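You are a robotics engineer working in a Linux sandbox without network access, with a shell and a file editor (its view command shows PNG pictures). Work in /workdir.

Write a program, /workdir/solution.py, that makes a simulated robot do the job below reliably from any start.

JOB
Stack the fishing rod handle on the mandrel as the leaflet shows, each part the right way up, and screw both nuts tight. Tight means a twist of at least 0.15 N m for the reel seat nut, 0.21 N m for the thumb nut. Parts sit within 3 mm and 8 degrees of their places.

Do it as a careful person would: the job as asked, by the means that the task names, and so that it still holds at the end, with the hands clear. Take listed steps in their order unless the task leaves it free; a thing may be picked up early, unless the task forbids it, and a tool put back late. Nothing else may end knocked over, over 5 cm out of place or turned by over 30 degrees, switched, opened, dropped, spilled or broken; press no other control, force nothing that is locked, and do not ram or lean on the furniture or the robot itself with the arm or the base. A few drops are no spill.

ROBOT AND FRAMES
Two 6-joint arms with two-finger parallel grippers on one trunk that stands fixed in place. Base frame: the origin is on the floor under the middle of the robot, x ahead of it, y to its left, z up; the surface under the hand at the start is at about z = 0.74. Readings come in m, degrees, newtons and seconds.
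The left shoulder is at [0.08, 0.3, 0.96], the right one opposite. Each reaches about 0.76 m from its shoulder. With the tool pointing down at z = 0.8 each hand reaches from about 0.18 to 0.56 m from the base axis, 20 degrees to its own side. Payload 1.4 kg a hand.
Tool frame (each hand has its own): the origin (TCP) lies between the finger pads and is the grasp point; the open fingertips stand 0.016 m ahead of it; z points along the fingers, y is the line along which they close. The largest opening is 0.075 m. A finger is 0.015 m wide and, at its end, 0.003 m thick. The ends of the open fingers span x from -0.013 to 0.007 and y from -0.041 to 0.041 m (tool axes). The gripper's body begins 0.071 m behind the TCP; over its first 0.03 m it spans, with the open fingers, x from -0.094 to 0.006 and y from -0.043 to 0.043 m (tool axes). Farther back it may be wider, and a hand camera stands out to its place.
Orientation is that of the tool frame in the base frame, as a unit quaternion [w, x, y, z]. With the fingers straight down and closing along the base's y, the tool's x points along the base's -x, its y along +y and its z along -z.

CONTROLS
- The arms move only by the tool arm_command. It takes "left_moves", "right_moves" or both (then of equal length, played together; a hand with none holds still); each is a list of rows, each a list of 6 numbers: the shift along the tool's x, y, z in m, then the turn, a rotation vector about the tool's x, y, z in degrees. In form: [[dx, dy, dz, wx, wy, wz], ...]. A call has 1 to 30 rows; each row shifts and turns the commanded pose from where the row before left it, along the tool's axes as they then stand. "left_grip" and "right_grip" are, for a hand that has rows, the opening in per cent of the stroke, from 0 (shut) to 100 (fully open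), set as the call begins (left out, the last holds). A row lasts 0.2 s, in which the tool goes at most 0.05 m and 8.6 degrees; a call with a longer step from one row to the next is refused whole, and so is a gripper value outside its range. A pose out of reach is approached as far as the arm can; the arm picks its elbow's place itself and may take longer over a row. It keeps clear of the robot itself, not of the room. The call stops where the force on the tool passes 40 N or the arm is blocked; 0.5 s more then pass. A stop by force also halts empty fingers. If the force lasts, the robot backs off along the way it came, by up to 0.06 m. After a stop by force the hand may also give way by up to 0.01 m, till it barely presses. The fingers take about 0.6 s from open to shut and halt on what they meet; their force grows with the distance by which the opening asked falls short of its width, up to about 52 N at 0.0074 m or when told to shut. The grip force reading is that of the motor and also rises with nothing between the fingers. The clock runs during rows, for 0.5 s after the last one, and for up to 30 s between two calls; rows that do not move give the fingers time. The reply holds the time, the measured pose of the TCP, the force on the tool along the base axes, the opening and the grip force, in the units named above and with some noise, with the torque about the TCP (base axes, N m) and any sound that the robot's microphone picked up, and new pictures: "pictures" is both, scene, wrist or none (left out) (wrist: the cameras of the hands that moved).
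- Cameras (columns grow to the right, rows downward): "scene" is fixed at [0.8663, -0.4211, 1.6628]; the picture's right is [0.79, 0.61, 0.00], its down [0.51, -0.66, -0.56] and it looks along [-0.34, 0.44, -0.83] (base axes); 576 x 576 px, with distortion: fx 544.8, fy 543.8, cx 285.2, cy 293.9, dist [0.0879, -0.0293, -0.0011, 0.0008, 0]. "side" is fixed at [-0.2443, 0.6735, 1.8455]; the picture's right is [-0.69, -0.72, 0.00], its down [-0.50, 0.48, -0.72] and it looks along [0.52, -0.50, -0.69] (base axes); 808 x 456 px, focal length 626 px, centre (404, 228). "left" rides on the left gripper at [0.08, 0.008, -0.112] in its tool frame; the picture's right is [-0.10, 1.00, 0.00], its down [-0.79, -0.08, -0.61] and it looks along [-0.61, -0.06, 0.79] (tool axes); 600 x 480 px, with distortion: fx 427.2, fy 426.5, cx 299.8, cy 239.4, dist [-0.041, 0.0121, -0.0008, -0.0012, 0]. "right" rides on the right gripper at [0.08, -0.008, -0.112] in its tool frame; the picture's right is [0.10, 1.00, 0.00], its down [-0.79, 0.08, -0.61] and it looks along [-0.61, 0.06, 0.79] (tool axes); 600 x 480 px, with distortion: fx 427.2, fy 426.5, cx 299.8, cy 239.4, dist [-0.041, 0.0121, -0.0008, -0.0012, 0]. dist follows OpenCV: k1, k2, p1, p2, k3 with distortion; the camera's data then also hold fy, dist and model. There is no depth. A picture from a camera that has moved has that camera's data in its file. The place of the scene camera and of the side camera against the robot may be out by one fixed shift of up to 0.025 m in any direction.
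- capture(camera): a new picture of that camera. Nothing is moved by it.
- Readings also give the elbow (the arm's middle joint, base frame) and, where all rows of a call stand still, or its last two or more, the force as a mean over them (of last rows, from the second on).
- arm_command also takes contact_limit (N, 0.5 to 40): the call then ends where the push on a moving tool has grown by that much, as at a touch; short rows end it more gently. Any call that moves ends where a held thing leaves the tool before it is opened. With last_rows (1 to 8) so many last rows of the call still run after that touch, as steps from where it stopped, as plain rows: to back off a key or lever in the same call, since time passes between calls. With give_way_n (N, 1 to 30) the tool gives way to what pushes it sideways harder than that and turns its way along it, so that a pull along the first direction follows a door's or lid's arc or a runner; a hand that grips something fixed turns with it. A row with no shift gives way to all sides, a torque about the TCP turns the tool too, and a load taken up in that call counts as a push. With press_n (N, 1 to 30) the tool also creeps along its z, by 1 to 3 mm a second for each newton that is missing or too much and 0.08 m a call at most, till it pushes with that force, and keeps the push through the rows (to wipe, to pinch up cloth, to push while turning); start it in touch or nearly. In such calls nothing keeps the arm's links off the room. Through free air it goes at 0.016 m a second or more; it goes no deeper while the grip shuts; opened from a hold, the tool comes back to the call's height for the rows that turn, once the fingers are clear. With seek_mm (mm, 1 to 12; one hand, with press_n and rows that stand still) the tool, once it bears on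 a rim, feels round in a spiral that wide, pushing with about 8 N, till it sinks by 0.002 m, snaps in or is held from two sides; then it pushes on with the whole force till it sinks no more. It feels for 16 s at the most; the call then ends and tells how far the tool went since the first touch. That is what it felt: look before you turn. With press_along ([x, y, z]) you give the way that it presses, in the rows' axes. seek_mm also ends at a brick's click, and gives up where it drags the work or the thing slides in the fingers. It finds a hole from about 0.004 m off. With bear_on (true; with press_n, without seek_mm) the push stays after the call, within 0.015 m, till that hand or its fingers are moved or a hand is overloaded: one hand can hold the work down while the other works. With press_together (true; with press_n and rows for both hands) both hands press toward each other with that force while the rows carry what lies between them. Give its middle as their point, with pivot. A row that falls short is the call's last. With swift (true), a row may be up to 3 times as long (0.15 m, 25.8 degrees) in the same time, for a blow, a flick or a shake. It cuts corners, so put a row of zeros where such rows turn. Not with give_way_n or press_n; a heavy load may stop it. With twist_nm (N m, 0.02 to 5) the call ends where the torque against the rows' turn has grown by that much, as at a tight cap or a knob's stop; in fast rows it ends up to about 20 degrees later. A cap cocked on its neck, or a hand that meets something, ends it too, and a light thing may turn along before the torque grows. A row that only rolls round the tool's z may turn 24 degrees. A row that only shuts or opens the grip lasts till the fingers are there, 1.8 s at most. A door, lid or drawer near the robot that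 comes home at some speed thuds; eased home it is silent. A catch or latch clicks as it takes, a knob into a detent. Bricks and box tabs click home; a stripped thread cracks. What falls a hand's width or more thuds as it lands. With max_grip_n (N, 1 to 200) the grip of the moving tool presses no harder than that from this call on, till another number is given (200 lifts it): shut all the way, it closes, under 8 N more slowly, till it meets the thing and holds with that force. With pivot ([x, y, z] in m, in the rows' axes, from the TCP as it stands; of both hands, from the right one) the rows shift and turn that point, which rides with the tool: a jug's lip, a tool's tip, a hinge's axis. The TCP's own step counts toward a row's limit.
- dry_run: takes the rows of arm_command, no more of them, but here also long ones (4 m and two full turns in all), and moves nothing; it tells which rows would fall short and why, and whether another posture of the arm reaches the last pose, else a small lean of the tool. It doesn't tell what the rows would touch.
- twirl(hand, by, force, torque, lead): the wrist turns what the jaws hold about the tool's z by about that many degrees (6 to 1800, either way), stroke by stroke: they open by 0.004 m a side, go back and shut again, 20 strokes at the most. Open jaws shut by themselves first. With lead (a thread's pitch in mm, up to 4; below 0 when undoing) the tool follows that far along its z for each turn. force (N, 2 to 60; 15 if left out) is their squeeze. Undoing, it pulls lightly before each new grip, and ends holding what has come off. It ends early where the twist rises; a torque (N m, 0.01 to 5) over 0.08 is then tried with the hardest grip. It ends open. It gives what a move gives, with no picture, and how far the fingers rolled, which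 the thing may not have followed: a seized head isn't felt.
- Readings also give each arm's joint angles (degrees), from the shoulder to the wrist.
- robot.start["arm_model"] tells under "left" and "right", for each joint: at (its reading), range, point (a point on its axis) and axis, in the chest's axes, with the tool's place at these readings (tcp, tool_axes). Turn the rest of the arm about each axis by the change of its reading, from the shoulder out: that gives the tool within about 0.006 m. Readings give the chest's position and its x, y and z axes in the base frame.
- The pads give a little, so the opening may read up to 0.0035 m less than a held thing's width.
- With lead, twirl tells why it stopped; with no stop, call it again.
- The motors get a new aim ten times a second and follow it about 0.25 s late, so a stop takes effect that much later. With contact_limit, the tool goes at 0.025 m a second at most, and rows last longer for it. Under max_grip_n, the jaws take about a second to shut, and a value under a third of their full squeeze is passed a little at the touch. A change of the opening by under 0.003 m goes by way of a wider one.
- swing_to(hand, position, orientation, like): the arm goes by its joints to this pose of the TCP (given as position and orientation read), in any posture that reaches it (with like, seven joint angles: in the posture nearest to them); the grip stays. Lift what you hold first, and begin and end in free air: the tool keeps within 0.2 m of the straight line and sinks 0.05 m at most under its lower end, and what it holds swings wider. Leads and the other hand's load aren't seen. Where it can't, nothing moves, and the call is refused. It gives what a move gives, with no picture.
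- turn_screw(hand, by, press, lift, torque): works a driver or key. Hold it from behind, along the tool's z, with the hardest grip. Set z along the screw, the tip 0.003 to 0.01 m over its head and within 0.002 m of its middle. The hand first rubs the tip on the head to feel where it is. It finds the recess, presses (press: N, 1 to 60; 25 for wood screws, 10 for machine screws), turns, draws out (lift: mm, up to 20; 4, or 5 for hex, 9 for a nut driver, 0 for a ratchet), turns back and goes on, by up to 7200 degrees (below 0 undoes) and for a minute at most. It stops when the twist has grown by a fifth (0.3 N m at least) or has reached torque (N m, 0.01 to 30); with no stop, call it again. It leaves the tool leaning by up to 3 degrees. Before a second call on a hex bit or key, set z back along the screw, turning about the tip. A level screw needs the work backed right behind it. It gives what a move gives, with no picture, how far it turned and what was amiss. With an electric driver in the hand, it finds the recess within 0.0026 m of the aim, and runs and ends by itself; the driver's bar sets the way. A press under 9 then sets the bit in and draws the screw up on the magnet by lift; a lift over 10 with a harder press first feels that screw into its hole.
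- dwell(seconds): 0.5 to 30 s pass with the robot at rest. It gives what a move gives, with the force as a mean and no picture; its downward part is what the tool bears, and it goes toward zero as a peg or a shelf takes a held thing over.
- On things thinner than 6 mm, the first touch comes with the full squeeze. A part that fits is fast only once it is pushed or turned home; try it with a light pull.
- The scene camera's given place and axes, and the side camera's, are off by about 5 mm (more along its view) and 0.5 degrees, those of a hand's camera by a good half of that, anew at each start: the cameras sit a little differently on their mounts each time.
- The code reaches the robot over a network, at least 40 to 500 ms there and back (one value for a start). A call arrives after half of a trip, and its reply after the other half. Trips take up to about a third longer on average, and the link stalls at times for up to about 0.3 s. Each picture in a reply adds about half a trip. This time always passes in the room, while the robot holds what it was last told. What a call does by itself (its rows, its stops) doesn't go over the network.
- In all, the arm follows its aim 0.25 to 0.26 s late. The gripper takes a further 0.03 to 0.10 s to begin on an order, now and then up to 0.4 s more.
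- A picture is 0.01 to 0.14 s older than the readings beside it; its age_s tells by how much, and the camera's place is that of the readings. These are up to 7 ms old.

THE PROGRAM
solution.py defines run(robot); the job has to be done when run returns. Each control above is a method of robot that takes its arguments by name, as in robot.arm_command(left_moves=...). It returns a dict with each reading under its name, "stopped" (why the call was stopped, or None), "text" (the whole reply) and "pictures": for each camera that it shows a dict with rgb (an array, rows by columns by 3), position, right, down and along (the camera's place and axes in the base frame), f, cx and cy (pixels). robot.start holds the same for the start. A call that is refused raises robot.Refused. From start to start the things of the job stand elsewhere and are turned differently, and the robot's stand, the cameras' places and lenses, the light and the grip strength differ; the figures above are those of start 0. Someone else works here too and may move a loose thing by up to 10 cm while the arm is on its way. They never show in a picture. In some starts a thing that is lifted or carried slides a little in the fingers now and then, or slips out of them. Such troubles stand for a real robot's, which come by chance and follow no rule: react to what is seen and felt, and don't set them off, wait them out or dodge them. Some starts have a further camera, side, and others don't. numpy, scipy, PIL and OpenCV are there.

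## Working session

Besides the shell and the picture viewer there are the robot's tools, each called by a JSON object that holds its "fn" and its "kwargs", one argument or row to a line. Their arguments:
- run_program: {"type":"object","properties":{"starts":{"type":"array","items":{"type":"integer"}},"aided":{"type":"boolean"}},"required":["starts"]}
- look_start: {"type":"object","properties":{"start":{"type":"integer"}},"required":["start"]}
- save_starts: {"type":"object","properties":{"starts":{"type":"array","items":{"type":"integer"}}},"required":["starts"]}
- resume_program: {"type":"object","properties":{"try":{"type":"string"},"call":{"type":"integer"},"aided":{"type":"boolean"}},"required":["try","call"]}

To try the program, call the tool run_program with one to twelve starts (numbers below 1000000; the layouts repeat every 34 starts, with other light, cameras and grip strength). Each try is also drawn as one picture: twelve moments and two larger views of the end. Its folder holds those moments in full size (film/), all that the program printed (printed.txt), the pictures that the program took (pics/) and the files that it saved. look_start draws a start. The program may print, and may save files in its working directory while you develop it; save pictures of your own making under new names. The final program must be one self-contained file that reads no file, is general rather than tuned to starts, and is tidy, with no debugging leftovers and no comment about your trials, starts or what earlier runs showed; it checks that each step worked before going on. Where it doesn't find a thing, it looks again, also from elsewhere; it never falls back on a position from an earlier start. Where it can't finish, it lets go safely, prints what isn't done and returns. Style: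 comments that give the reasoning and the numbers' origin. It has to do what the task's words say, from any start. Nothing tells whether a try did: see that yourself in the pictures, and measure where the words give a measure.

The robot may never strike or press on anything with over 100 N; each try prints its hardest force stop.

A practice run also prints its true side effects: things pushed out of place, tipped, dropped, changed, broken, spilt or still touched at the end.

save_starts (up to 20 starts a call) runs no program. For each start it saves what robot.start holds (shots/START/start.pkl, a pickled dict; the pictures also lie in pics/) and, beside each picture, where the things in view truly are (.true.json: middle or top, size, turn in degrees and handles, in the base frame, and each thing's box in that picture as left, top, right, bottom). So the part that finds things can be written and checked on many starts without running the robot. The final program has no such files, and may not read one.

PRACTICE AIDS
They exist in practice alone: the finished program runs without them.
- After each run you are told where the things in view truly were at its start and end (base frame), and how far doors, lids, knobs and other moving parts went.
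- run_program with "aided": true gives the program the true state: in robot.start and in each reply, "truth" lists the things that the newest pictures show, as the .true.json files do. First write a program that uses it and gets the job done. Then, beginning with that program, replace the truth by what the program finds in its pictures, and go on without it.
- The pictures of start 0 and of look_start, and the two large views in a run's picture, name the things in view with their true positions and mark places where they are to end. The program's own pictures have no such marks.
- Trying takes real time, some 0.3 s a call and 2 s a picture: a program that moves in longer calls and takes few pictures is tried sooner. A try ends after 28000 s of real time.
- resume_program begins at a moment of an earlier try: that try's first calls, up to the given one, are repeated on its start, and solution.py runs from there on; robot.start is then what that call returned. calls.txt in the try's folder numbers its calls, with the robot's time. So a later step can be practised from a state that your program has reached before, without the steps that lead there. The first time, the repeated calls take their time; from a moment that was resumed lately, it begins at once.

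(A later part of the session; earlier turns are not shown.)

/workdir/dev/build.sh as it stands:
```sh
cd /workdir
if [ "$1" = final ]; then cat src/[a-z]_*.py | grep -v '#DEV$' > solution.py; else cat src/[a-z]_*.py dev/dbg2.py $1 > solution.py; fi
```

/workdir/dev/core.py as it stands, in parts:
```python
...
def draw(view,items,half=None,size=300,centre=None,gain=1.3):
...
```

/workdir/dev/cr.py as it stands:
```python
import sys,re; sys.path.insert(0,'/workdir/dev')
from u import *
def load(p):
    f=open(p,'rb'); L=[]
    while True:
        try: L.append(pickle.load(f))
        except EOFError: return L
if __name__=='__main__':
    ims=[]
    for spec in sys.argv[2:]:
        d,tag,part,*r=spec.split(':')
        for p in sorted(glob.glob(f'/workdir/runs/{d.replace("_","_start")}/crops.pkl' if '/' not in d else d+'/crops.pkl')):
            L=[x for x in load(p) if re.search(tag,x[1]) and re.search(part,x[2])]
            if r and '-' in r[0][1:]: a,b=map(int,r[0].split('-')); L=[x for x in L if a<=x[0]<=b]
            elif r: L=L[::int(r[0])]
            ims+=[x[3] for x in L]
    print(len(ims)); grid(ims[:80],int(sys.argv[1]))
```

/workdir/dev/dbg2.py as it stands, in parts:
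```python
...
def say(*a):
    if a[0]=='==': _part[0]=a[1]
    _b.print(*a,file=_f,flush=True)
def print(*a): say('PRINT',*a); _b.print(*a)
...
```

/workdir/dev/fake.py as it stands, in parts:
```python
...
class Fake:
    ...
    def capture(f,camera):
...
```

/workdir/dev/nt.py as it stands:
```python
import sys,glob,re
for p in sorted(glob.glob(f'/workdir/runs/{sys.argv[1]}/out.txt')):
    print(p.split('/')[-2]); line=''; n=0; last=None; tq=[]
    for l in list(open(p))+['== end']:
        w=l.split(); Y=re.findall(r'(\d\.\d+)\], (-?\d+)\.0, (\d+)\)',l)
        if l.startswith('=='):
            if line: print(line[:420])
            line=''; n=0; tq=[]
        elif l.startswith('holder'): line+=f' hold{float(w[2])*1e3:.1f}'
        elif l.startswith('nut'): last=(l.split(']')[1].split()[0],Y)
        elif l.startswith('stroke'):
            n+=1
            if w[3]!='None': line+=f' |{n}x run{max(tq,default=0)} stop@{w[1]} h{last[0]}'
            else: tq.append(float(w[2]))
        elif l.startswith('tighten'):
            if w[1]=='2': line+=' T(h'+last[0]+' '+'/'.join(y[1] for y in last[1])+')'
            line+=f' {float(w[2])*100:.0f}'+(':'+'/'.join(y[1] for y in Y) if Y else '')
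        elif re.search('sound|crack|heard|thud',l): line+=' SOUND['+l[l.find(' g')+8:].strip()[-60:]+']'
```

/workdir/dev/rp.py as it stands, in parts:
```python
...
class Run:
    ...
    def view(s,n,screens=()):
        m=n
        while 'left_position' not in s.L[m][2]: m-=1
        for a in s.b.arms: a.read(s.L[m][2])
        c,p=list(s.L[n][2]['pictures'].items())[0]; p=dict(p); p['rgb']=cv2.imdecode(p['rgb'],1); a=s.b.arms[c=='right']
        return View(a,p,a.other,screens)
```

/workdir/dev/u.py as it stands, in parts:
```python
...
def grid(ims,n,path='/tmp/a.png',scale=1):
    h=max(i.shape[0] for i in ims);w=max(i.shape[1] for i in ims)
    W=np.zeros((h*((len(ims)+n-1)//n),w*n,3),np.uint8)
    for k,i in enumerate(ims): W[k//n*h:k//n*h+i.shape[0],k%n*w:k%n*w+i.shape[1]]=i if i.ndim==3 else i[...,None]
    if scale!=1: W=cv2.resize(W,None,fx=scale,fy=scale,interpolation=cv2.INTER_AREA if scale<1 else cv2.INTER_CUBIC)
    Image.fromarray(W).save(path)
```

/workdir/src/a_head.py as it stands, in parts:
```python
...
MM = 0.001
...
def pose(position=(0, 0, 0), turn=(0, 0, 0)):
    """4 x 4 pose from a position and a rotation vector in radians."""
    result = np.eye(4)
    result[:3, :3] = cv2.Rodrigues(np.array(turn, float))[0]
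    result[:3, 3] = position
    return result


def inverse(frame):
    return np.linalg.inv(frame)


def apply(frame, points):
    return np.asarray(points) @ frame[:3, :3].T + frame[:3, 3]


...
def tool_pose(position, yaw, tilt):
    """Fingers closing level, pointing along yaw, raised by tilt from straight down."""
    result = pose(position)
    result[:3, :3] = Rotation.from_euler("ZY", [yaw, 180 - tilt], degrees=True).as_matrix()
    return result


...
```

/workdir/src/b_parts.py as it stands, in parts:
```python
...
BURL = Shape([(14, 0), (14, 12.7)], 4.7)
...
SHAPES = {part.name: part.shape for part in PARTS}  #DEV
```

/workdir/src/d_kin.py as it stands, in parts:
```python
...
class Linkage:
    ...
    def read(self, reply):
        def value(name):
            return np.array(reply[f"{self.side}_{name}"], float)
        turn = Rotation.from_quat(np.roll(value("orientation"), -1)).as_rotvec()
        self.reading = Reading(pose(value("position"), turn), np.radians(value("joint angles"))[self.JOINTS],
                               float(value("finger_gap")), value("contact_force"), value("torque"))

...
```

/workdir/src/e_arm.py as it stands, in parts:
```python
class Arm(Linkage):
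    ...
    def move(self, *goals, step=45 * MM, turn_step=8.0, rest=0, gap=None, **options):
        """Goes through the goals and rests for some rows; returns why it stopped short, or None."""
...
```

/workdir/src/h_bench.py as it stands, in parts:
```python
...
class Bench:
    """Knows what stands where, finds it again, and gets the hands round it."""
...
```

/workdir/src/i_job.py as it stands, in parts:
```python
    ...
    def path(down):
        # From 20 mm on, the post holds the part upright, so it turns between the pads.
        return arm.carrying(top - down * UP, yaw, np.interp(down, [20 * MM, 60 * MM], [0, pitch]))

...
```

View /tmp/a.png

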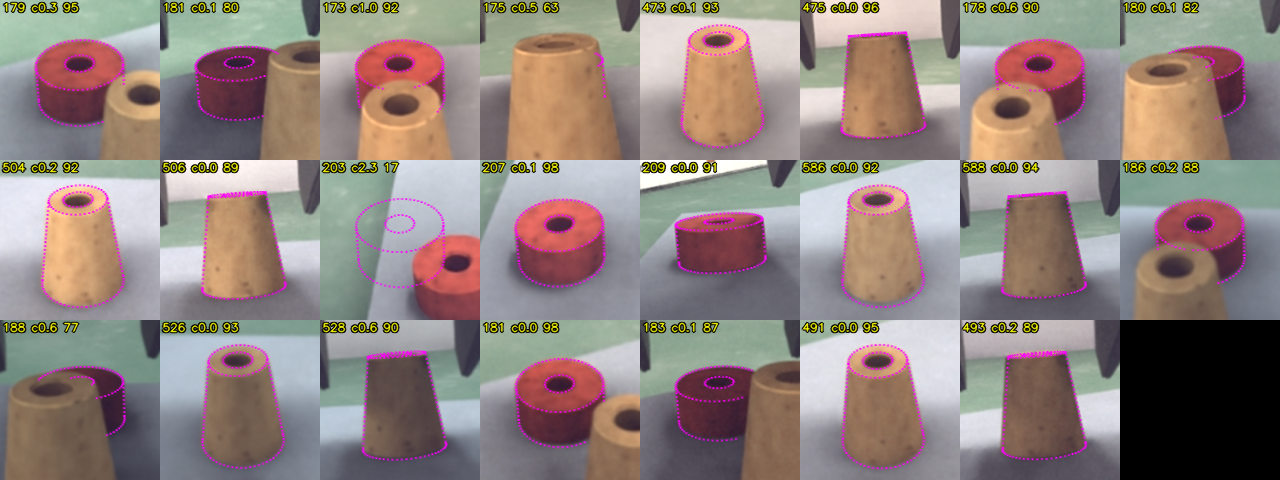

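```bash
cd /workdir && cat > /tmp/q.py <<'EOF'
import sys; sys.path.insert(0,'/workdir/dev')
from rp import *
np.set_printoptions(precision=1,suppress=True,linewidth=200)
for nm in ['020_20','020_15','020_3']:
    r=Run(nm); ref={}; D=[]
    if nm=='020_20':
        for n in (202,206): print(r.L[n][2]['left_joint angles'],r.L[n][2]['left_orientation'],r.L[n+1][2]['pictures']['left']['position'],r.L[n+1][2]['pictures']['left'].get('age_s'),r.L[n][2]['time_s'])
    for n,(name,kw,q) in enumerate(r.L):
        if 'left_position' in q:
            for a in r.b.arms: a.read(q)
        for c,p in q['pictures'].items():
            if c not in('left','right'): continue
            a=r.b.arms[c=='right']; x=apply(inverse(a.reading.pose),p['position']); z=a.reading.pose[:3,:3].T@p['along']
            ref.setdefault(c,(x,z)); D.append((round(np.linalg.norm(x+.15*z-ref[c][0]-.15*ref[c][1])*1e3,1),n))
    print(nm,[(float(a),b) for a,b in sorted(D)[-8:]],np.median([d[0] for d in D]))
EOF
OMP_NUM_THREADS=1 python3 /tmp/q.py
```

```text
Traceback (most recent call last):
  File "/tmp/q.py", line 2, in <module>
    from rp import *
  File "/workdir/dev/rp.py", line 3, in <module>
    from u import *
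  File "/workdir/dev/u.py", line 2, in <module>
    from scipy.optimize import least_squares
  File "scipy/linalg/_cythonized_array_utils.pyx", line 11, in init scipy.linalg._cythonized_array_utils
  File "/workdir/dev/nt.py", line 2, in <module>
    for p in sorted(glob.glob(f'/workdir/runs/{sys.argv[1]}/out.txt')):
                                               ~~~~~~~~^^^
IndexError: list index out of range
```

```bash
cd /workdir && mv dev/nt.py dev/nuts.py; OMP_NUM_THREADS=1 python3 /tmp/q.py 2>&1 | tail -8
```

```text
[-8.7, 64.1, 0.0, 43.7, 64.7, 55.3, -66.4] [0.23, 0.477, 0.825, -0.198] [0.5 0.4 0.9] 0.114 287.6
[-8.7, 62.3, 0.0, 46.7, 62.3, 55.1, -66.5] [0.24, 0.48, 0.822, -0.193] [0.5 0.4 0.9] 0.106 296.4
020_20 [(1.0, 351), (1.0, 598), (1.0, 643), (1.1, 15), (1.1, 602), (1.3, 147), (1.4, 375), (1.9, 203)] 0.6
020_15 [(0.9, 350), (0.9, 351), (0.9, 408), (0.9, 649), (0.9, 659), (1.0, 36), (1.1, 332), (1.1, 624)] 0.5
020_3 [(1.4, 667), (1.5, 34), (1.5, 272), (1.5, 647), (1.7, 263), (1.8, 372), (1.9, 184), (2.3, 66)] 0.95
```

```bash
cd /workdir && cat > /tmp/q.py <<'EOF'
import sys; sys.path.insert(0,'/workdir/dev')
from rp import *
r=Run('020_20'); ims=[]
for n in (203,207):
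    v=r.view(n); print(r.L[n][2]['pictures']['left']['position'],r.L[n][2]['pictures']['left']['along'],[t for t in r.L[n][2]['truth'] if 'red' in t['name']])
    ims.append(draw(v,[(BURL,pose([.602,.293,.749])),(SHAPES['tapered foregrip'],pose([.56,.279,.749]))],half=240,centre=(300,240),size=400))
grid(ims,2)
print(r.L[200][2]['left_joint angles'],np.array(r.L[202][1]['left_moves'])[[0,-3,-2,-1]])
EOF
OMP_NUM_THREADS=1 python3 /tmp/q.py 2>&1 | tail -8
```

```text
[0.537 0.439 0.868] [ 0.371 -0.882 -0.289] [{'name': 'red burl ring', 'centre': [0.602, 0.293, 0.755], 'size': [0.029, 0.028, 0.013], 'yaw': -72.0, 'tilt': 0, 'foot_top_z': [0.749, 0.762]}, {'name': 'tapered foregrip', 'centre': [0.56, 0.279, 0.764], 'size': [0.028, 0.026, 0.03], 'yaw': -72.0, 'tilt': 0, 'foot_top_z': [0.749, 0.779]}]
[0.535 0.438 0.869] [ 0.372 -0.884 -0.283] [{'name': 'red burl ring', 'centre': [0.602, 0.293, 0.755], 'size': [0.029, 0.028, 0.013], 'yaw': -72.0, 'tilt': 0, 'foot_top_z': [0.749, 0.762]}, {'name': 'tapered foregrip', 'centre': [0.56, 0.279, 0.764], 'size': [0.028, 0.026, 0.03], 'yaw': -72.0, 'tilt': 0, 'foot_top_z': [0.749, 0.779]}]
[27.9, 31.6, 0.0, 107.2, -10.5, 85.5, -3.1] [[ 0.009  0.03  -0.006  2.6    1.9    2.   ]
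 [ 0.018  0.024 -0.011  2.6    1.9    2.   ]
 [ 0.019  0.023 -0.012  2.6    1.9    2.   ]
 [ 0.     0.     0.     0.     0.     0.   ]]
```

View /tmp/a.png

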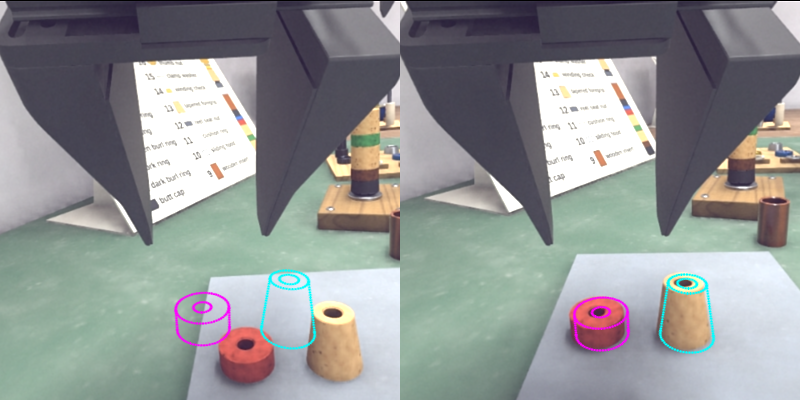

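```bash
cd /workdir && cat > dev/x_ring.py <<'EOF'

def run(robot):
    bench = Bench(robot); a=bench.left
    def g(p): return np.asarray(p['rgb'],np.float32).mean(2)[300:,:]
    def sh(p,q):
        pts=cv2.goodFeaturesToTrack(g(q),60,.02,8); n,st,_=cv2.calcOpticalFlowPyrLK(g(q).astype(np.uint8),g(p).astype(np.uint8),pts,None,maxLevel=4)
        return np.linalg.norm(np.median((n-pts)[st==1],axis=0))
    for k in range(2):
      for x,y,yaw,tilt,step in [(.45,.25,0,36,35),(.586,.318,-61,36,35),(.60,.30,-61,50,12),(.50,.30,0,36,35),(.53,.30,0,52,12),(.62,.28,0,36,35),(.65,.28,0,52,12)]:
        a.move(tool_pose([x,y,.87-.0015*tilt+.02],yaw,tilt),step=step*MM,turn_step=8 if step>20 else 4,rest=int(step>20)); F=a.reading.force; P=[]
        for i in range(5):
            P.append(robot.capture(camera='left')['pictures']['left'])
            if i in(1,2,3): robot.dwell(seconds=[0,.5,1,2][i])
        say((x,y,yaw,tilt),round(np.degrees(a.reading.joints[2])),F,*['%.1f(%.2f)'%(sh(p,P[-1]),p['age_s']) for p in P])
EOF
sh dev/build.sh dev/x_ring.py
```

```text
(no output)
```

{"fn": "run_program", "kwargs": {
  "starts": [20,7],
  "aided": true
}}

```text
start 20: the program ran to its end; ended at 110 s after 126 calls; force stops 0; side effects: none; picture: runs/021_start20/film.png
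truly, at the start (base frame, m): butt cap middle [0.537, 0.204, 0.758], turned -72.0 degrees; dark burl ring middle [0.582, 0.355, 0.755], turned -72.0 degrees; cork ring middle [0.517, 0.265, 0.762], turned -72.0 degrees; green burl ring middle [0.622, 0.231, 0.755], turned -72.0 degrees; cork ring middle [0.497, 0.327, 0.762], turned -72.0 degrees; red burl ring middle [0.602, 0.293, 0.755], turned -72.0 degrees; trim ring middle [0.497, -0.264, 0.753], turned -79.0 degrees; reel seat middle [0.598, -0.31, 0.793], turned -79.0 degrees; wooden insert middle [0.517, 0.121, 0.759], turned -111.0 degrees; sliding hood middle [0.51, -0.328, 0.755], turned -79.0 degrees; cushion ring middle [0.54, -0.189, 0.759], turned -79.0 degrees; tapered foregrip middle [0.56, 0.279, 0.764], turned -72.0 degrees; winding check middle [0.541, -0.255, 0.753], turned -79.0 degrees; clamp washer middle [0.484, -0.2, 0.758], turned -79.0 degrees; reel seat nut middle [0.588, -0.246, 0.754], turned -79.0 degrees; thumb nut middle [0.429, -0.042, 0.747], turned -70.0 degrees
truly, at the end (base frame, m): butt cap middle [0.537, 0.204, 0.758], turned -72.0 degrees; dark burl ring middle [0.582, 0.355, 0.755], turned -72.0 degrees; cork ring middle [0.517, 0.265, 0.762], turned -72.0 degrees; green burl ring middle [0.622, 0.231, 0.755], turned -72.0 degrees; cork ring middle [0.497, 0.327, 0.762], turned -72.0 degrees; red burl ring middle [0.583, 0.235, 0.755], turned -72.0 degrees; trim ring middle [0.497, -0.264, 0.753], turned -79.0 degrees; reel seat middle [0.598, -0.31, 0.793], turned -79.0 degrees; wooden insert middle [0.517, 0.121, 0.759], turned -111.0 degrees; sliding hood middle [0.51, -0.328, 0.755], turned -79.0 degrees; cushion ring middle [0.54, -0.189, 0.759], turned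 -79.0 degrees; tapered foregrip middle [0.56, 0.279, 0.764], turned -72.0 degrees; winding check middle [0.541, -0.255, 0.753], turned -79.0 degrees; clamp washer middle [0.484, -0.2, 0.758], turned -79.0 degrees; reel seat nut middle [0.588, -0.246, 0.754], turned -79.0 degrees; thumb nut middle [0.429, -0.042, 0.747], turned -70.0 degrees

start 7: the program ran to its end; ended at 107 s after 126 calls; force stops 0; side effects: none; picture: runs/021_start7/film.png
truly, at the start (base frame, m): butt cap middle [0.463, 0.295, 0.758], turned -113.0 degrees; dark burl ring middle [0.596, 0.379, 0.755], turned -113.0 degrees; cork ring middle [0.488, 0.355, 0.762], turned -113.0 degrees; green burl ring middle [0.545, 0.26, 0.755], turned -113.0 degrees; cork ring middle [0.514, 0.415, 0.762], turned -113.0 degrees; red burl ring middle [0.571, 0.32, 0.755], turned -113.0 degrees; trim ring middle [0.429, -0.212, 0.753], turned -102.0 degrees; reel seat middle [0.503, -0.295, 0.793], turned -102.0 degrees; wooden insert middle [0.352, 0.081, 0.759], turned -124.0 degrees; sliding hood middle [0.415, -0.276, 0.755], turned -102.0 degrees; cushion ring middle [0.499, -0.161, 0.759], turned -102.0 degrees; tapered foregrip middle [0.529, 0.337, 0.764], turned -113.0 degrees; winding check middle [0.473, -0.222, 0.753], turned -102.0 degrees; clamp washer middle [0.443, -0.149, 0.758], turned -102.0 degrees; reel seat nut middle [0.52, -0.232, 0.754], turned -102.0 degrees; thumb nut middle [0.402, -0.011, 0.747], turned -109.0 degrees
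truly, at the end (base frame, m): butt cap middle [0.463, 0.295, 0.758], turned -113.0 degrees; dark burl ring middle [0.596, 0.379, 0.755], turned -113.0 degrees; cork ring middle [0.488, 0.355, 0.762], turned -113.0 degrees; green burl ring middle [0.545, 0.26, 0.755], turned -113.0 degrees; cork ring middle [0.514, 0.415, 0.762], turned -113.0 degrees; red burl ring middle [0.571, 0.32, 0.755], turned -113.0 degrees; trim ring middle [0.429, -0.212, 0.753], turned -102.0 degrees; reel seat middle [0.503, -0.295, 0.793], turned -102.0 degrees; wooden insert middle [0.352, 0.081, 0.759], turned -124.0 degrees; sliding hood middle [0.415, -0.276, 0.755], turned -102.0 degrees; cushion ring middle [0.499, -0.161, 0.759], turned -102.0 degrees; tapered foregrip middle [0.529, 0.337, 0.764], turned -113.0 degrees; winding check middle [0.473, -0.222, 0.753], turned -102.0 degrees; clamp washer middle [0.443, -0.149, 0.758], turned -102.0 degrees; reel seat nut middle [0.52, -0.232, 0.754], turned -102.0 degrees; thumb nut middle [0.402, -0.011, 0.747], turned -109.0 degrees
```

```bash
cd /workdir && cut -c1-200 runs/021_start*/out.txt
```

```text
(0.45, 0.25, 0, 36) 126 [-0.1  0.5  0.1] 0.1(0.12) 0.2(0.12) 0.1(0.13) 0.2(0.12) 0.0(0.11)
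(0.586, 0.318, -61, 36) 60 [ 0.5 -0.6  0.5] 3.6(0.12) 0.7(0.13) 0.5(0.12) 0.3(0.12) 0.0(0.10)
(0.6, 0.3, -61, 50) 70 [0.2 1.4 0. ] 0.3(0.11) 0.3(0.11) 0.2(0.11) 0.1(0.13) 0.0(0.13)
(0.5, 0.3, 0, 36) 115 [-0.2 -1.3 -0.9] 0.0(0.13) 0.1(0.10) 0.0(0.12) 0.1(0.12) 0.0(0.11)
(0.53, 0.3, 0, 52) 125 [0.  0.3 1.1] 0.1(0.12) 0.1(0.12) 0.0(0.11) 0.0(0.12) 0.0(0.13)
(0.62, 0.28, 0, 36) 76 [ 0.3 -0.1  1.1] 0.7(0.12) 0.5(0.13) 0.5(0.12) 0.3(0.12) 0.0(0.13)
(0.65, 0.28, 0, 52) 88 [1.1 0.3 0.3] 0.0(0.11) 0.0(0.11) 0.1(0.10) 0.0(0.12) 0.0(0.11)
(0.45, 0.25, 0, 36) 128 [ 0.9 -0.4 -1.1] 0.6(0.12) 0.5(0.13) 0.5(0.10) 0.4(0.13) 0.0(0.12)
(0.586, 0.318, -61, 36) 60 [0.5 0.1 0.3] 1.9(0.11) 0.7(0.11) 0.5(0.13) 0.3(0.12) 0.0(0.11)
(0.6, 0.3, -61, 50) 70 [-1.2  0.2  0.5] 0.2(0.13) 0.3(0.13) 0.3(0.13) 0.1(0.12) 0.0(0.12)
(0.5, 0.3, 0, 36) 114 [ 0.6  1.5 -1.3] 0.0(0.12) 0.1(0.12) 0.1(0.13) 0.1(0.13) 0.0(0.13)
(0.53, 0.3, 0, 52) 126 [-0.4 -0.1  0.4] 0.0(0.13) 0.1(0.10) 0.0(0.13) 0.1(0.11) 0.0(0.11)
(0.62, 0.28, 0, 36) 74 [-3.7 -1.1 -1.4] 1.8(0.13) 0.3(0.10) 0.2(0.11) 0.1(0.12) 0.0(0.11)
(0.65, 0.28, 0, 52) 88 [-0.8  0.1  0.6] 0.1(0.12) 0.0(0.10) 0.0(0.10) 0.1(0.11) 0.0(0.13)
(0.45, 0.25, 0, 36) 126 [ 0.3 -0.5  0.3] 0.2(0.04) 0.1(0.02) 0.1(0.04) 0.1(0.03) 0.0(0.04)
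(0.586, 0.318, -61, 36) 60 [-3.  -1.1 -0.3] 0.2(0.03) 0.2(0.05) 0.2(0.03) 0.1(0.02) 0.0(0.03)
(0.6, 0.3, -61, 50) 69 [0.5 0.1 0.8] 0.5(0.03) 1.1(0.04) 1.1(0.03) 0.1(0.05) 0.0(0.04)
(0.5, 0.3, 0, 36) 114 [ 1.3  0.4 -0.3] 0.3(0.05) 0.1(0.04) 0.1(0.04) 0.1(0.02) 0.0(0.02)
(0.53, 0.3, 0, 52) 125 [0.5 0.2 0.7] 0.4(0.05) 0.2(0.04) 0.2(0.02) 0.2(0.02) 0.0(0.03)
(0.62, 0.28, 0, 36) 74 [-2.2  0.5 -0.1] 0.1(0.04) 0.1(0.05) 0.2(0.04) 0.2(0.05) 0.0(0.03)
(0.65, 0.28, 0, 52) 88 [0.3 0.1 0.3] 0.1(0.02) 0.0(0.04) 0.0(0.04) 0.0(0.04) 0.0(0.02)
(0.45, 0.25, 0, 36) 127 [ 0.7  0.3 -0.6] 0.1(0.02) 0.2(0.02) 0.1(0.03) 0.1(0.04) 0.0(0.02)
(0.586, 0.318, -61, 36) 60 [-2.1 -1.5 -0.8] 0.2(0.02) 0.2(0.03) 0.1(0.02) 0.1(0.02) 0.0(0.04)
(0.6, 0.3, -61, 50) 70 [1.7 0.3 0.2] 0.2(0.04) 0.2(0.04) 0.1(0.03) 0.1(0.04) 0.0(0.03)
(0.5, 0.3, 0, 36) 114 [ 0.4  0.7 -0.4] 0.1(0.03) 0.0(0.04) 0.2(0.04) 0.1(0.04) 0.0(0.03)
(0.53, 0.3, 0, 52) 125 [-0.9 -0.2  0.2] 0.1(0.03) 0.0(0.04) 0.0(0.03) 0.0(0.02) 0.0(0.04)
(0.62, 0.28, 0, 36) 75 [-1.6  0.1 -0.2] 0.0(0.05) 0.0(0.03) 0.0(0.05) 0.0(0.03) 0.0(0.04)
(0.65, 0.28, 0, 52) 88 [ 0.1 -0.4  0.6] 0.1(0.02) 0.0(0.03) 0.0(0.02) 0.2(0.04) 0.0(0.02)
```

```bash
cd /workdir && wc -l src/*.py && cat dev/build.sh && cat src/a_head.py src/b_parts.py
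```

```text
  235 src/a_head.py
   87 src/b_parts.py
  154 src/c_view.py
   92 src/d_kin.py
  107 src/e_arm.py
   90 src/f_find.py
  115 src/g_cal.py
  207 src/h_bench.py
  439 src/i_job.py
 1526 total
cd /workdir
if [ "$1" = final ]; then cat src/[a-z]_*.py | grep -v '#DEV$' > solution.py; else cat src/[a-z]_*.py dev/dbg2.py $1 > solution.py; fi
from copy import copy
from dataclasses import dataclass
from functools import lru_cache
from itertools import product

import cv2
import numpy as np
from scipy.optimize import linear_sum_assignment
from scipy.spatial import ConvexHull
from scipy.spatial.transform import Rotation

MM = 0.001
UP = np.array([0.0, 0.0, 1.0])
TABLE_Z = 0.740
TRAY_Z = TABLE_Z + 9 * MM
STRIP_Z = TRAY_Z + 8 * MM
FLANGE_Z = 0.764
TIP_Z = 1.026
PLINTH = (0.180, 0.870)
BENCH = ((0.22, 0.76), (-0.52, 0.56))


class Trouble(Exception):
    """A step didn't work."""


# ---------------------------------------------------------------- geometry

def pose(position=(0, 0, 0), turn=(0, 0, 0)):
    """4 x 4 pose from a position and a rotation vector in radians."""
    result = np.eye(4)
    result[:3, :3] = cv2.Rodrigues(np.array(turn, float))[0]
    result[:3, 3] = position
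    return result


def inverse(frame):
    return np.linalg.inv(frame)


def apply(frame, points):
    return np.asarray(points) @ frame[:3, :3].T + frame[:3, 3]


def turn_of(rotation):
    return Rotation.from_matrix(rotation[:3, :3]).as_rotvec()


def moved(frame, shift=(0, 0, 0), turn=(0, 0, 0)):
    """The frame shifted, and turned about its own origin, in base axes."""
    result = pose(frame[:3, 3] + shift, turn)
    result[:3, :3] = result[:3, :3] @ frame[:3, :3]
    return result


def difference(goal, frame):
    """Shift and turn for which moved(frame, shift, turn) is the goal."""
    return goal[:3, 3] - frame[:3, 3], turn_of(goal[:3, :3] @ frame[:3, :3].T)


def between(start, goal, step, turn_step):
    """Evenly spaced poses on the straight way, without the start; turn_step in degrees."""
    shift, turn = difference(goal, start)
    count = int(max(np.linalg.norm(shift) / step, np.degrees(np.linalg.norm(turn)) / turn_step)) + 1
    return [moved(start, share * shift, share * turn) for share in np.arange(1, count + 1) / count]


def heading(yaw):
    return np.array([np.cos(np.radians(yaw)), np.sin(np.radians(yaw)), 0.0])


def tool_pose(position, yaw, tilt):
    """Fingers closing level, pointing along yaw, raised by tilt from straight down."""
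    result = pose(position)
    result[:3, :3] = Rotation.from_euler("ZY", [yaw, 180 - tilt], degrees=True).as_matrix()
    return result


def unit(vectors):
    return vectors / (np.linalg.norm(vectors, axis=-1, keepdims=True) + 1e-12)


class Shape:
    """A turned body: (radius, height) corners from the foot up and a bore radius, in mm."""

    def __init__(self, corners, bore=0.0, rims=slice(None)):
        self.corners = np.array(corners, float) * MM
        self.bore = bore * MM
        self.rims = self.corners[rims]
        self.radius = self.corners[:, 0].max()
        self.height = self.corners[-1, 1]

    def radius_at(self, height):
        return np.interp(height, self.corners[:, 1], self.corners[:, 0], left=0, right=0)

    def cloud(self):
        """Points all over the flanks, at most 6 mm apart, for clearance."""
        rings = [ring for start, end in zip(self.corners, self.corners[1:])
                 for ring in np.linspace(start, end, int(np.linalg.norm(end - start) / (6 * MM)) + 2)]
        return np.array([radius * heading(yaw) + height * UP for radius, height in rings
                         for yaw in np.linspace(0, 360, int(radius / MM) + 1, endpoint=False)])

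    def distance(self, points):
        """How far each point is at least from the body."""
        return np.max([np.hypot(*points.T[:2]) - self.radius, -points[:, 2], points[:, 2] - self.height], axis=0)

    def hides(self, points, eye):
        """Which points the body covers for the eye (all in the body's frame)."""
        rays = unit(eye - points)
        nearest = -(points[:, :2] * rays[:, :2]).sum(1) / ((rays[:, :2] ** 2).sum(1) + 1e-9)
        reach = np.clip(nearest[:, None] + np.linspace(-20, 20, 21) * MM,
                        MM, np.linalg.norm(eye - points, axis=1)[:, None])
        probes = points[:, None] + reach[..., None] * rays[:, None]
        inside = np.hypot(probes[..., 0], probes[..., 1]) < self.radius_at(probes[..., 2]) - 0.1 * MM
        return inside.any(1)

    def outline(self, eye, spacing=MM):
        """Points and tangents of the edges that show to an eye in the body's frame."""
        points, tangents = [], []
        rims = list(self.rims)
        if self.bore and not 0 < eye[2] < self.height:
            rims.append((self.bore, self.height if eye[2] > 0 else 0.0))
        for radius, height in rims:
            angle = np.linspace(0, 2 * np.pi, int(2 * np.pi * radius / spacing) + 4, endpoint=False)
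            points.append(np.c_[radius * np.cos(angle), radius * np.sin(angle), 0 * angle + height])
            tangents.append(np.c_[-np.sin(angle), np.cos(angle), 0 * angle])
        for (r0, h0), (r1, h1) in zip(self.corners, self.corners[1:]):
            if h1 - h0 < MM:
                continue
            # A cone's flank turns away from the eye where this cosine is met.
            cosine = (r0 + (r1 - r0) / (h1 - h0) * (eye[2] - h0)) / np.hypot(*eye[:2])
            if abs(cosine) >= 1:
                continue
            count = int((h1 - h0) / spacing) + 1
            share = (np.arange(count)[:, None] + 0.5) / count
            for angle in np.arctan2(eye[1], eye[0]) + np.arccos(cosine) * np.array([-1, 1]):
                outward = np.array([np.cos(angle), np.sin(angle), 0])
                low, high = r0 * outward + h0 * UP, r1 * outward + h1 * UP
                points.append(low + share * (high - low))
                tangents.append(np.tile(unit(high - low), (count, 1)))
        points, tangents = np.vstack(points), np.vstack(tangents)
        shown = ~self.hides(points, eye)
        return points[shown], tangents[shown]

    def surface(self, eye):
        """Points well inside the faces that show to the eye, for reading the colour."""
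        facing = np.arctan2(eye[1], eye[0])
        heights = np.linspace(0.25, 0.75, 3) * self.height
        rings = [(self.radius_at(height), height, 1.0) for height in heights if self.height > 3 * MM]
        if not rings or eye[2] - self.height > 0.3 * np.hypot(*eye[:2]):
            rings += [((self.corners[-1, 0] + self.bore) / 2, self.height, arc) for arc in (2.4, 2.8)]
        return np.array([(radius * np.cos(angle), radius * np.sin(angle), height)
                         for radius, height, arc in rings for angle in facing + np.linspace(-arc, arc, 9)])


class Block:
    """A wooden block, placed by the middle of its top face; length, width and height in mm."""

    def __init__(self, *size):
        self.size = np.array(size) * MM

    def cloud(self):
        spans = [np.linspace(-side / 2, side / 2, int(side / (6 * MM)) + 2) for side in self.size[:2]]
        return np.array(list(product(*spans, [0.0])))

    def outline(self, eye, spacing=MM):
        """The top face's edges, and the lower edge of each side that faces the eye."""
        corners = np.array([(1, 1, 0), (1, -1, 0), (-1, -1, 0), (-1, 1, 0)]) * self.size / 2
        points, tangents = [], []
        for start, end in zip(corners, np.roll(corners, 1, 0)):
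            edge, middle = np.linspace(start, end, int(np.linalg.norm(end - start) / spacing)), (start + end) / 2
            for drop in (0, self.size[2]) if (eye - middle) @ middle > 0 else (0,):
                points.append(edge - drop * UP)
                tangents.append(np.tile(unit(end - start), (len(edge), 1)))
        return np.vstack(points), np.vstack(tangents)


class Fingers:
    """The outline of both fingertips as the hand's own camera sees it."""

    # Ends of each edge as (tool x, distance outside the pad's face, tool z) in mm:
    # the pad's far edge in two pieces, the tip, and the finger's back.
    EDGES = np.array([[(-15.3, 0, 4), (-7.2, 0, 13)], [(-4, 0.15, 16), (3, 0.15, 16)],
                      [(5.5, 0.5, 16), (5.5, 2, 16)], [(6, 3.1, 13), (6.1, 6.9, -9)]]) * MM

    def __init__(self, gap):
        self.gap = gap

    def outline(self, eye, spacing=MM):
        points, tangents = [], []
        for sign in (-1, 1):
            for start, end in (self.EDGES + [0, self.gap / 2, 0]) * [1, sign, 1]:
                points.append(np.linspace(start, end, 12))
                tangents.append(np.tile(unit(end - start), (12, 1)))
        return np.vstack(points), np.vstack(tangents)


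class Hand:
    """The gripper as convex pieces in the tool frame, for sight lines and clearance."""

    # Cross-sections of a finger: tool z, far end in x, thickness (mm).
    SECTIONS = [(16, -5, 3), (-9, -27, 7), (-28, -50, 12), (-46, -94, 24), (-71, -94, 24)]
    # Rail, motor, camera stalk and camera: their spans in tool x, y and z (mm).
    BLOCKS = [((-94, 6), (-43, 43), (-92, -66)), ((-73, -15), (-29, 29), (-200, -92)),
              ((-15, 75), (-13, 13), (-133, -123)), ((74, 97), (-19, 19), (-139, -120))]

    def __init__(self, gap):
        pieces = [[(x, sign * (gap / MM / 2 + y), z) for z, far, thick in pair for x in (far, 6) for y in (0, thick)]
                  for pair in zip(self.SECTIONS, self.SECTIONS[1:]) for sign in (-1, 1)]
        pieces += [list(product(*spans)) for spans in self.BLOCKS]
        self.pieces = [np.array(piece) * MM for piece in pieces]
        self.faces = [np.unique(ConvexHull(piece).equations.round(6), axis=0) for piece in self.pieces]

    def cloud(self):
        """The pieces' corners and the points halfway between them."""
        return np.unique([(a + b) / 2 for piece in self.pieces for a, b in product(piece, piece)], axis=0)

    def distance(self, points):
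        """How far each point is at least from the hand."""
        return np.min([(points @ faces[:, :3].T + faces[:, 3]).max(1) for faces in self.faces], axis=0)

    def hides(self, points, eye, margin):
        hidden = np.zeros(len(points), bool)
        for faces in self.faces[:-2]:
            outside = points @ faces[:, :3].T + faces[:, 3] - margin
            rate = (eye - points) @ faces[:, :3].T + 1e-12
            crossing = -outside / rate
            enter, leave = np.where(rate < 0, crossing, 0).max(1), np.where(rate > 0, crossing, 1).min(1)
            hidden |= enter < leave
        return hidden


@lru_cache(maxsize=None)
def hand_model(gap_mm):
    return Hand(gap_mm * MM)


# ------------------------------------------------------------------ the kit

@dataclass
class Thread:
    pitch: float  # mm a turn
    lead_in: float  # mm that the nut slips on before its thread bites
    tight: float  # N m, from the task


@dataclass(eq=False)
class Part:
    name: str
    shape: Shape
    colour: tuple  # as colour_of gives it
    stacked: float = 0.0  # mm from the flange up to its foot in the finished handle
    level: float = TRAY_Z  # what it is laid out on
    low: float = 3.0  # mm from its foot up to the fingertips' lower corner
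    squeeze: float = 25.0  # N
    thread: Thread = None

    @property
    def home_z(self):
        return FLANGE_Z + self.stacked * MM

    @property
    def post(self):
        """The reel seat's barrel for a part with a wide bore, else the rod."""
        return BARREL if self.shape.bore > BARREL.shape.radius else TIP

    @property
    def rest_z(self):
        """The height to which its foot slides by itself."""
        return self.post.z - self.thread.lead_in * MM if self.thread else self.home_z

    @property
    def opening(self):
        """The gap that leaves each finger 8 mm of room."""
        return 2 * self.shape.radius + 16 * MM


@dataclass
class Post:
    """Something that parts are slipped over; its shape hangs down from the top at z."""
    shape: Shape
    z: float


ROD_RADIUS = 3.8
BARREL_RADIUS = 8.3
MANDREL = Part("mandrel", Shape([(18, -1), (18, 0), (ROD_RADIUS, 0), (ROD_RADIUS, 30)], rims=[1]),
               (4.7, 0.05, 0.06), level=FLANGE_Z)
ROD = Shape([(18, -1), (18, 0), (ROD_RADIUS, 0), (ROD_RADIUS, (TIP_Z - FLANGE_Z) / MM)], rims=[1])
TIP = Post(Shape([(ROD_RADIUS, -55), (ROD_RADIUS, -19), (3.5, -19), (3.5, -3), (2.4, 0)], rims=[1, 4]), TIP_Z)
TIP_END = Shape([(3.5, -6), (3.5, -3), (2.4, 0)], rims=[2])
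BEYOND_TIP = Shape([(3.5, 1), (3.5, 7)], rims=[])
BASE = Block(120, 90, 20)
BASE_Z = TABLE_Z + 20 * MM
STRIP = Block(40, 10, 8)

BURL = Shape([(14, 0), (14, 12.7)], 4.7)
CORK = Shape([(14, 0), (14, 25.4)], 4.7)
SEAT = Part("reel seat", Shape([(12, 0), (12, 15), (BARREL_RADIUS, 15), (BARREL_RADIUS, 88)], 4.7),
            (4.1, 0.08, -0.17), 114.9, low=32)
BARREL = Post(Shape([(BARREL_RADIUS, -60), (BARREL_RADIUS, 0)], rims=[1]), SEAT.home_z + SEAT.shape.height)
PARTS = [
    Part("butt cap", Shape([(11, 0), (14.5, 4), (14.5, 18)], 4.7), (4.2, 0.05, -0.17), 0.0, low=4),
    Part("dark burl ring", BURL, (4.2, 0.31, -0.03), 18.0),
    Part("cork ring", CORK, (4.8, 0.20, 0.24), 30.7, low=6),
    Part("green burl ring", BURL, (4.3, -0.35, 0.22), 56.1),
    Part("cork ring", CORK, (4.8, 0.20, 0.24), 68.8, low=6),
    Part("red burl ring", BURL, (4.2, 0.66, -0.13), 94.2),
    Part("trim ring", Shape([(14, 0), (14, 8)], 4.7), (4.4, -0.16, -0.33), 106.9, low=1.5),
    SEAT,
    Part("wooden insert", Shape([(11, 0), (11, 38)], 9), (4.3, 0.26, 0.03), 129.9, TABLE_Z, low=23),
    Part("sliding hood", Shape([(13.2, 0), (11.2, 13)], 9), (4.7, 0.15, 0.15), 167.9, low=0.7, squeeze=8),
    Part("cushion ring", Shape([(11.9, 0), (11.9, 4)], 9), (5.1, 0.08, 0.10), 180.9, STRIP_Z, low=-3),
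    Part("reel seat nut", Shape([(12.2, 0), (12.2, 11)], 8.5), (4.2, 0.13, -0.08), 184.9, low=1.5,
         thread=Thread(3.0, 9.0, 0.15)),
    Part("tapered foregrip", Shape([(13.5, 0), (9.3, 30)], 4.7), (4.7, 0.22, 0.23), 202.9, low=1, squeeze=12),
    Part("winding check", Shape([(9.5, 0), (6.7, 9)], 4.7), (4.5, 0.28, 0.51), 232.9, low=0.5, squeeze=6),
    Part("clamp washer", Shape([(11.5, 0), (11.5, 2)], 4.7), (4.8, 0.01, -0.05), 241.9, STRIP_Z, low=-4),
    Part("thumb nut", Shape([(7.5, 0), (7.5, 5), (15, 5), (15, 14)], 4), (4.3, 0.13, 0.36), 243.9, TABLE_Z, low=4,
         thread=Thread(1.25, 11.0, 0.21)),
]
SHAPES = {part.name: part.shape for part in PARTS}  #DEV
```

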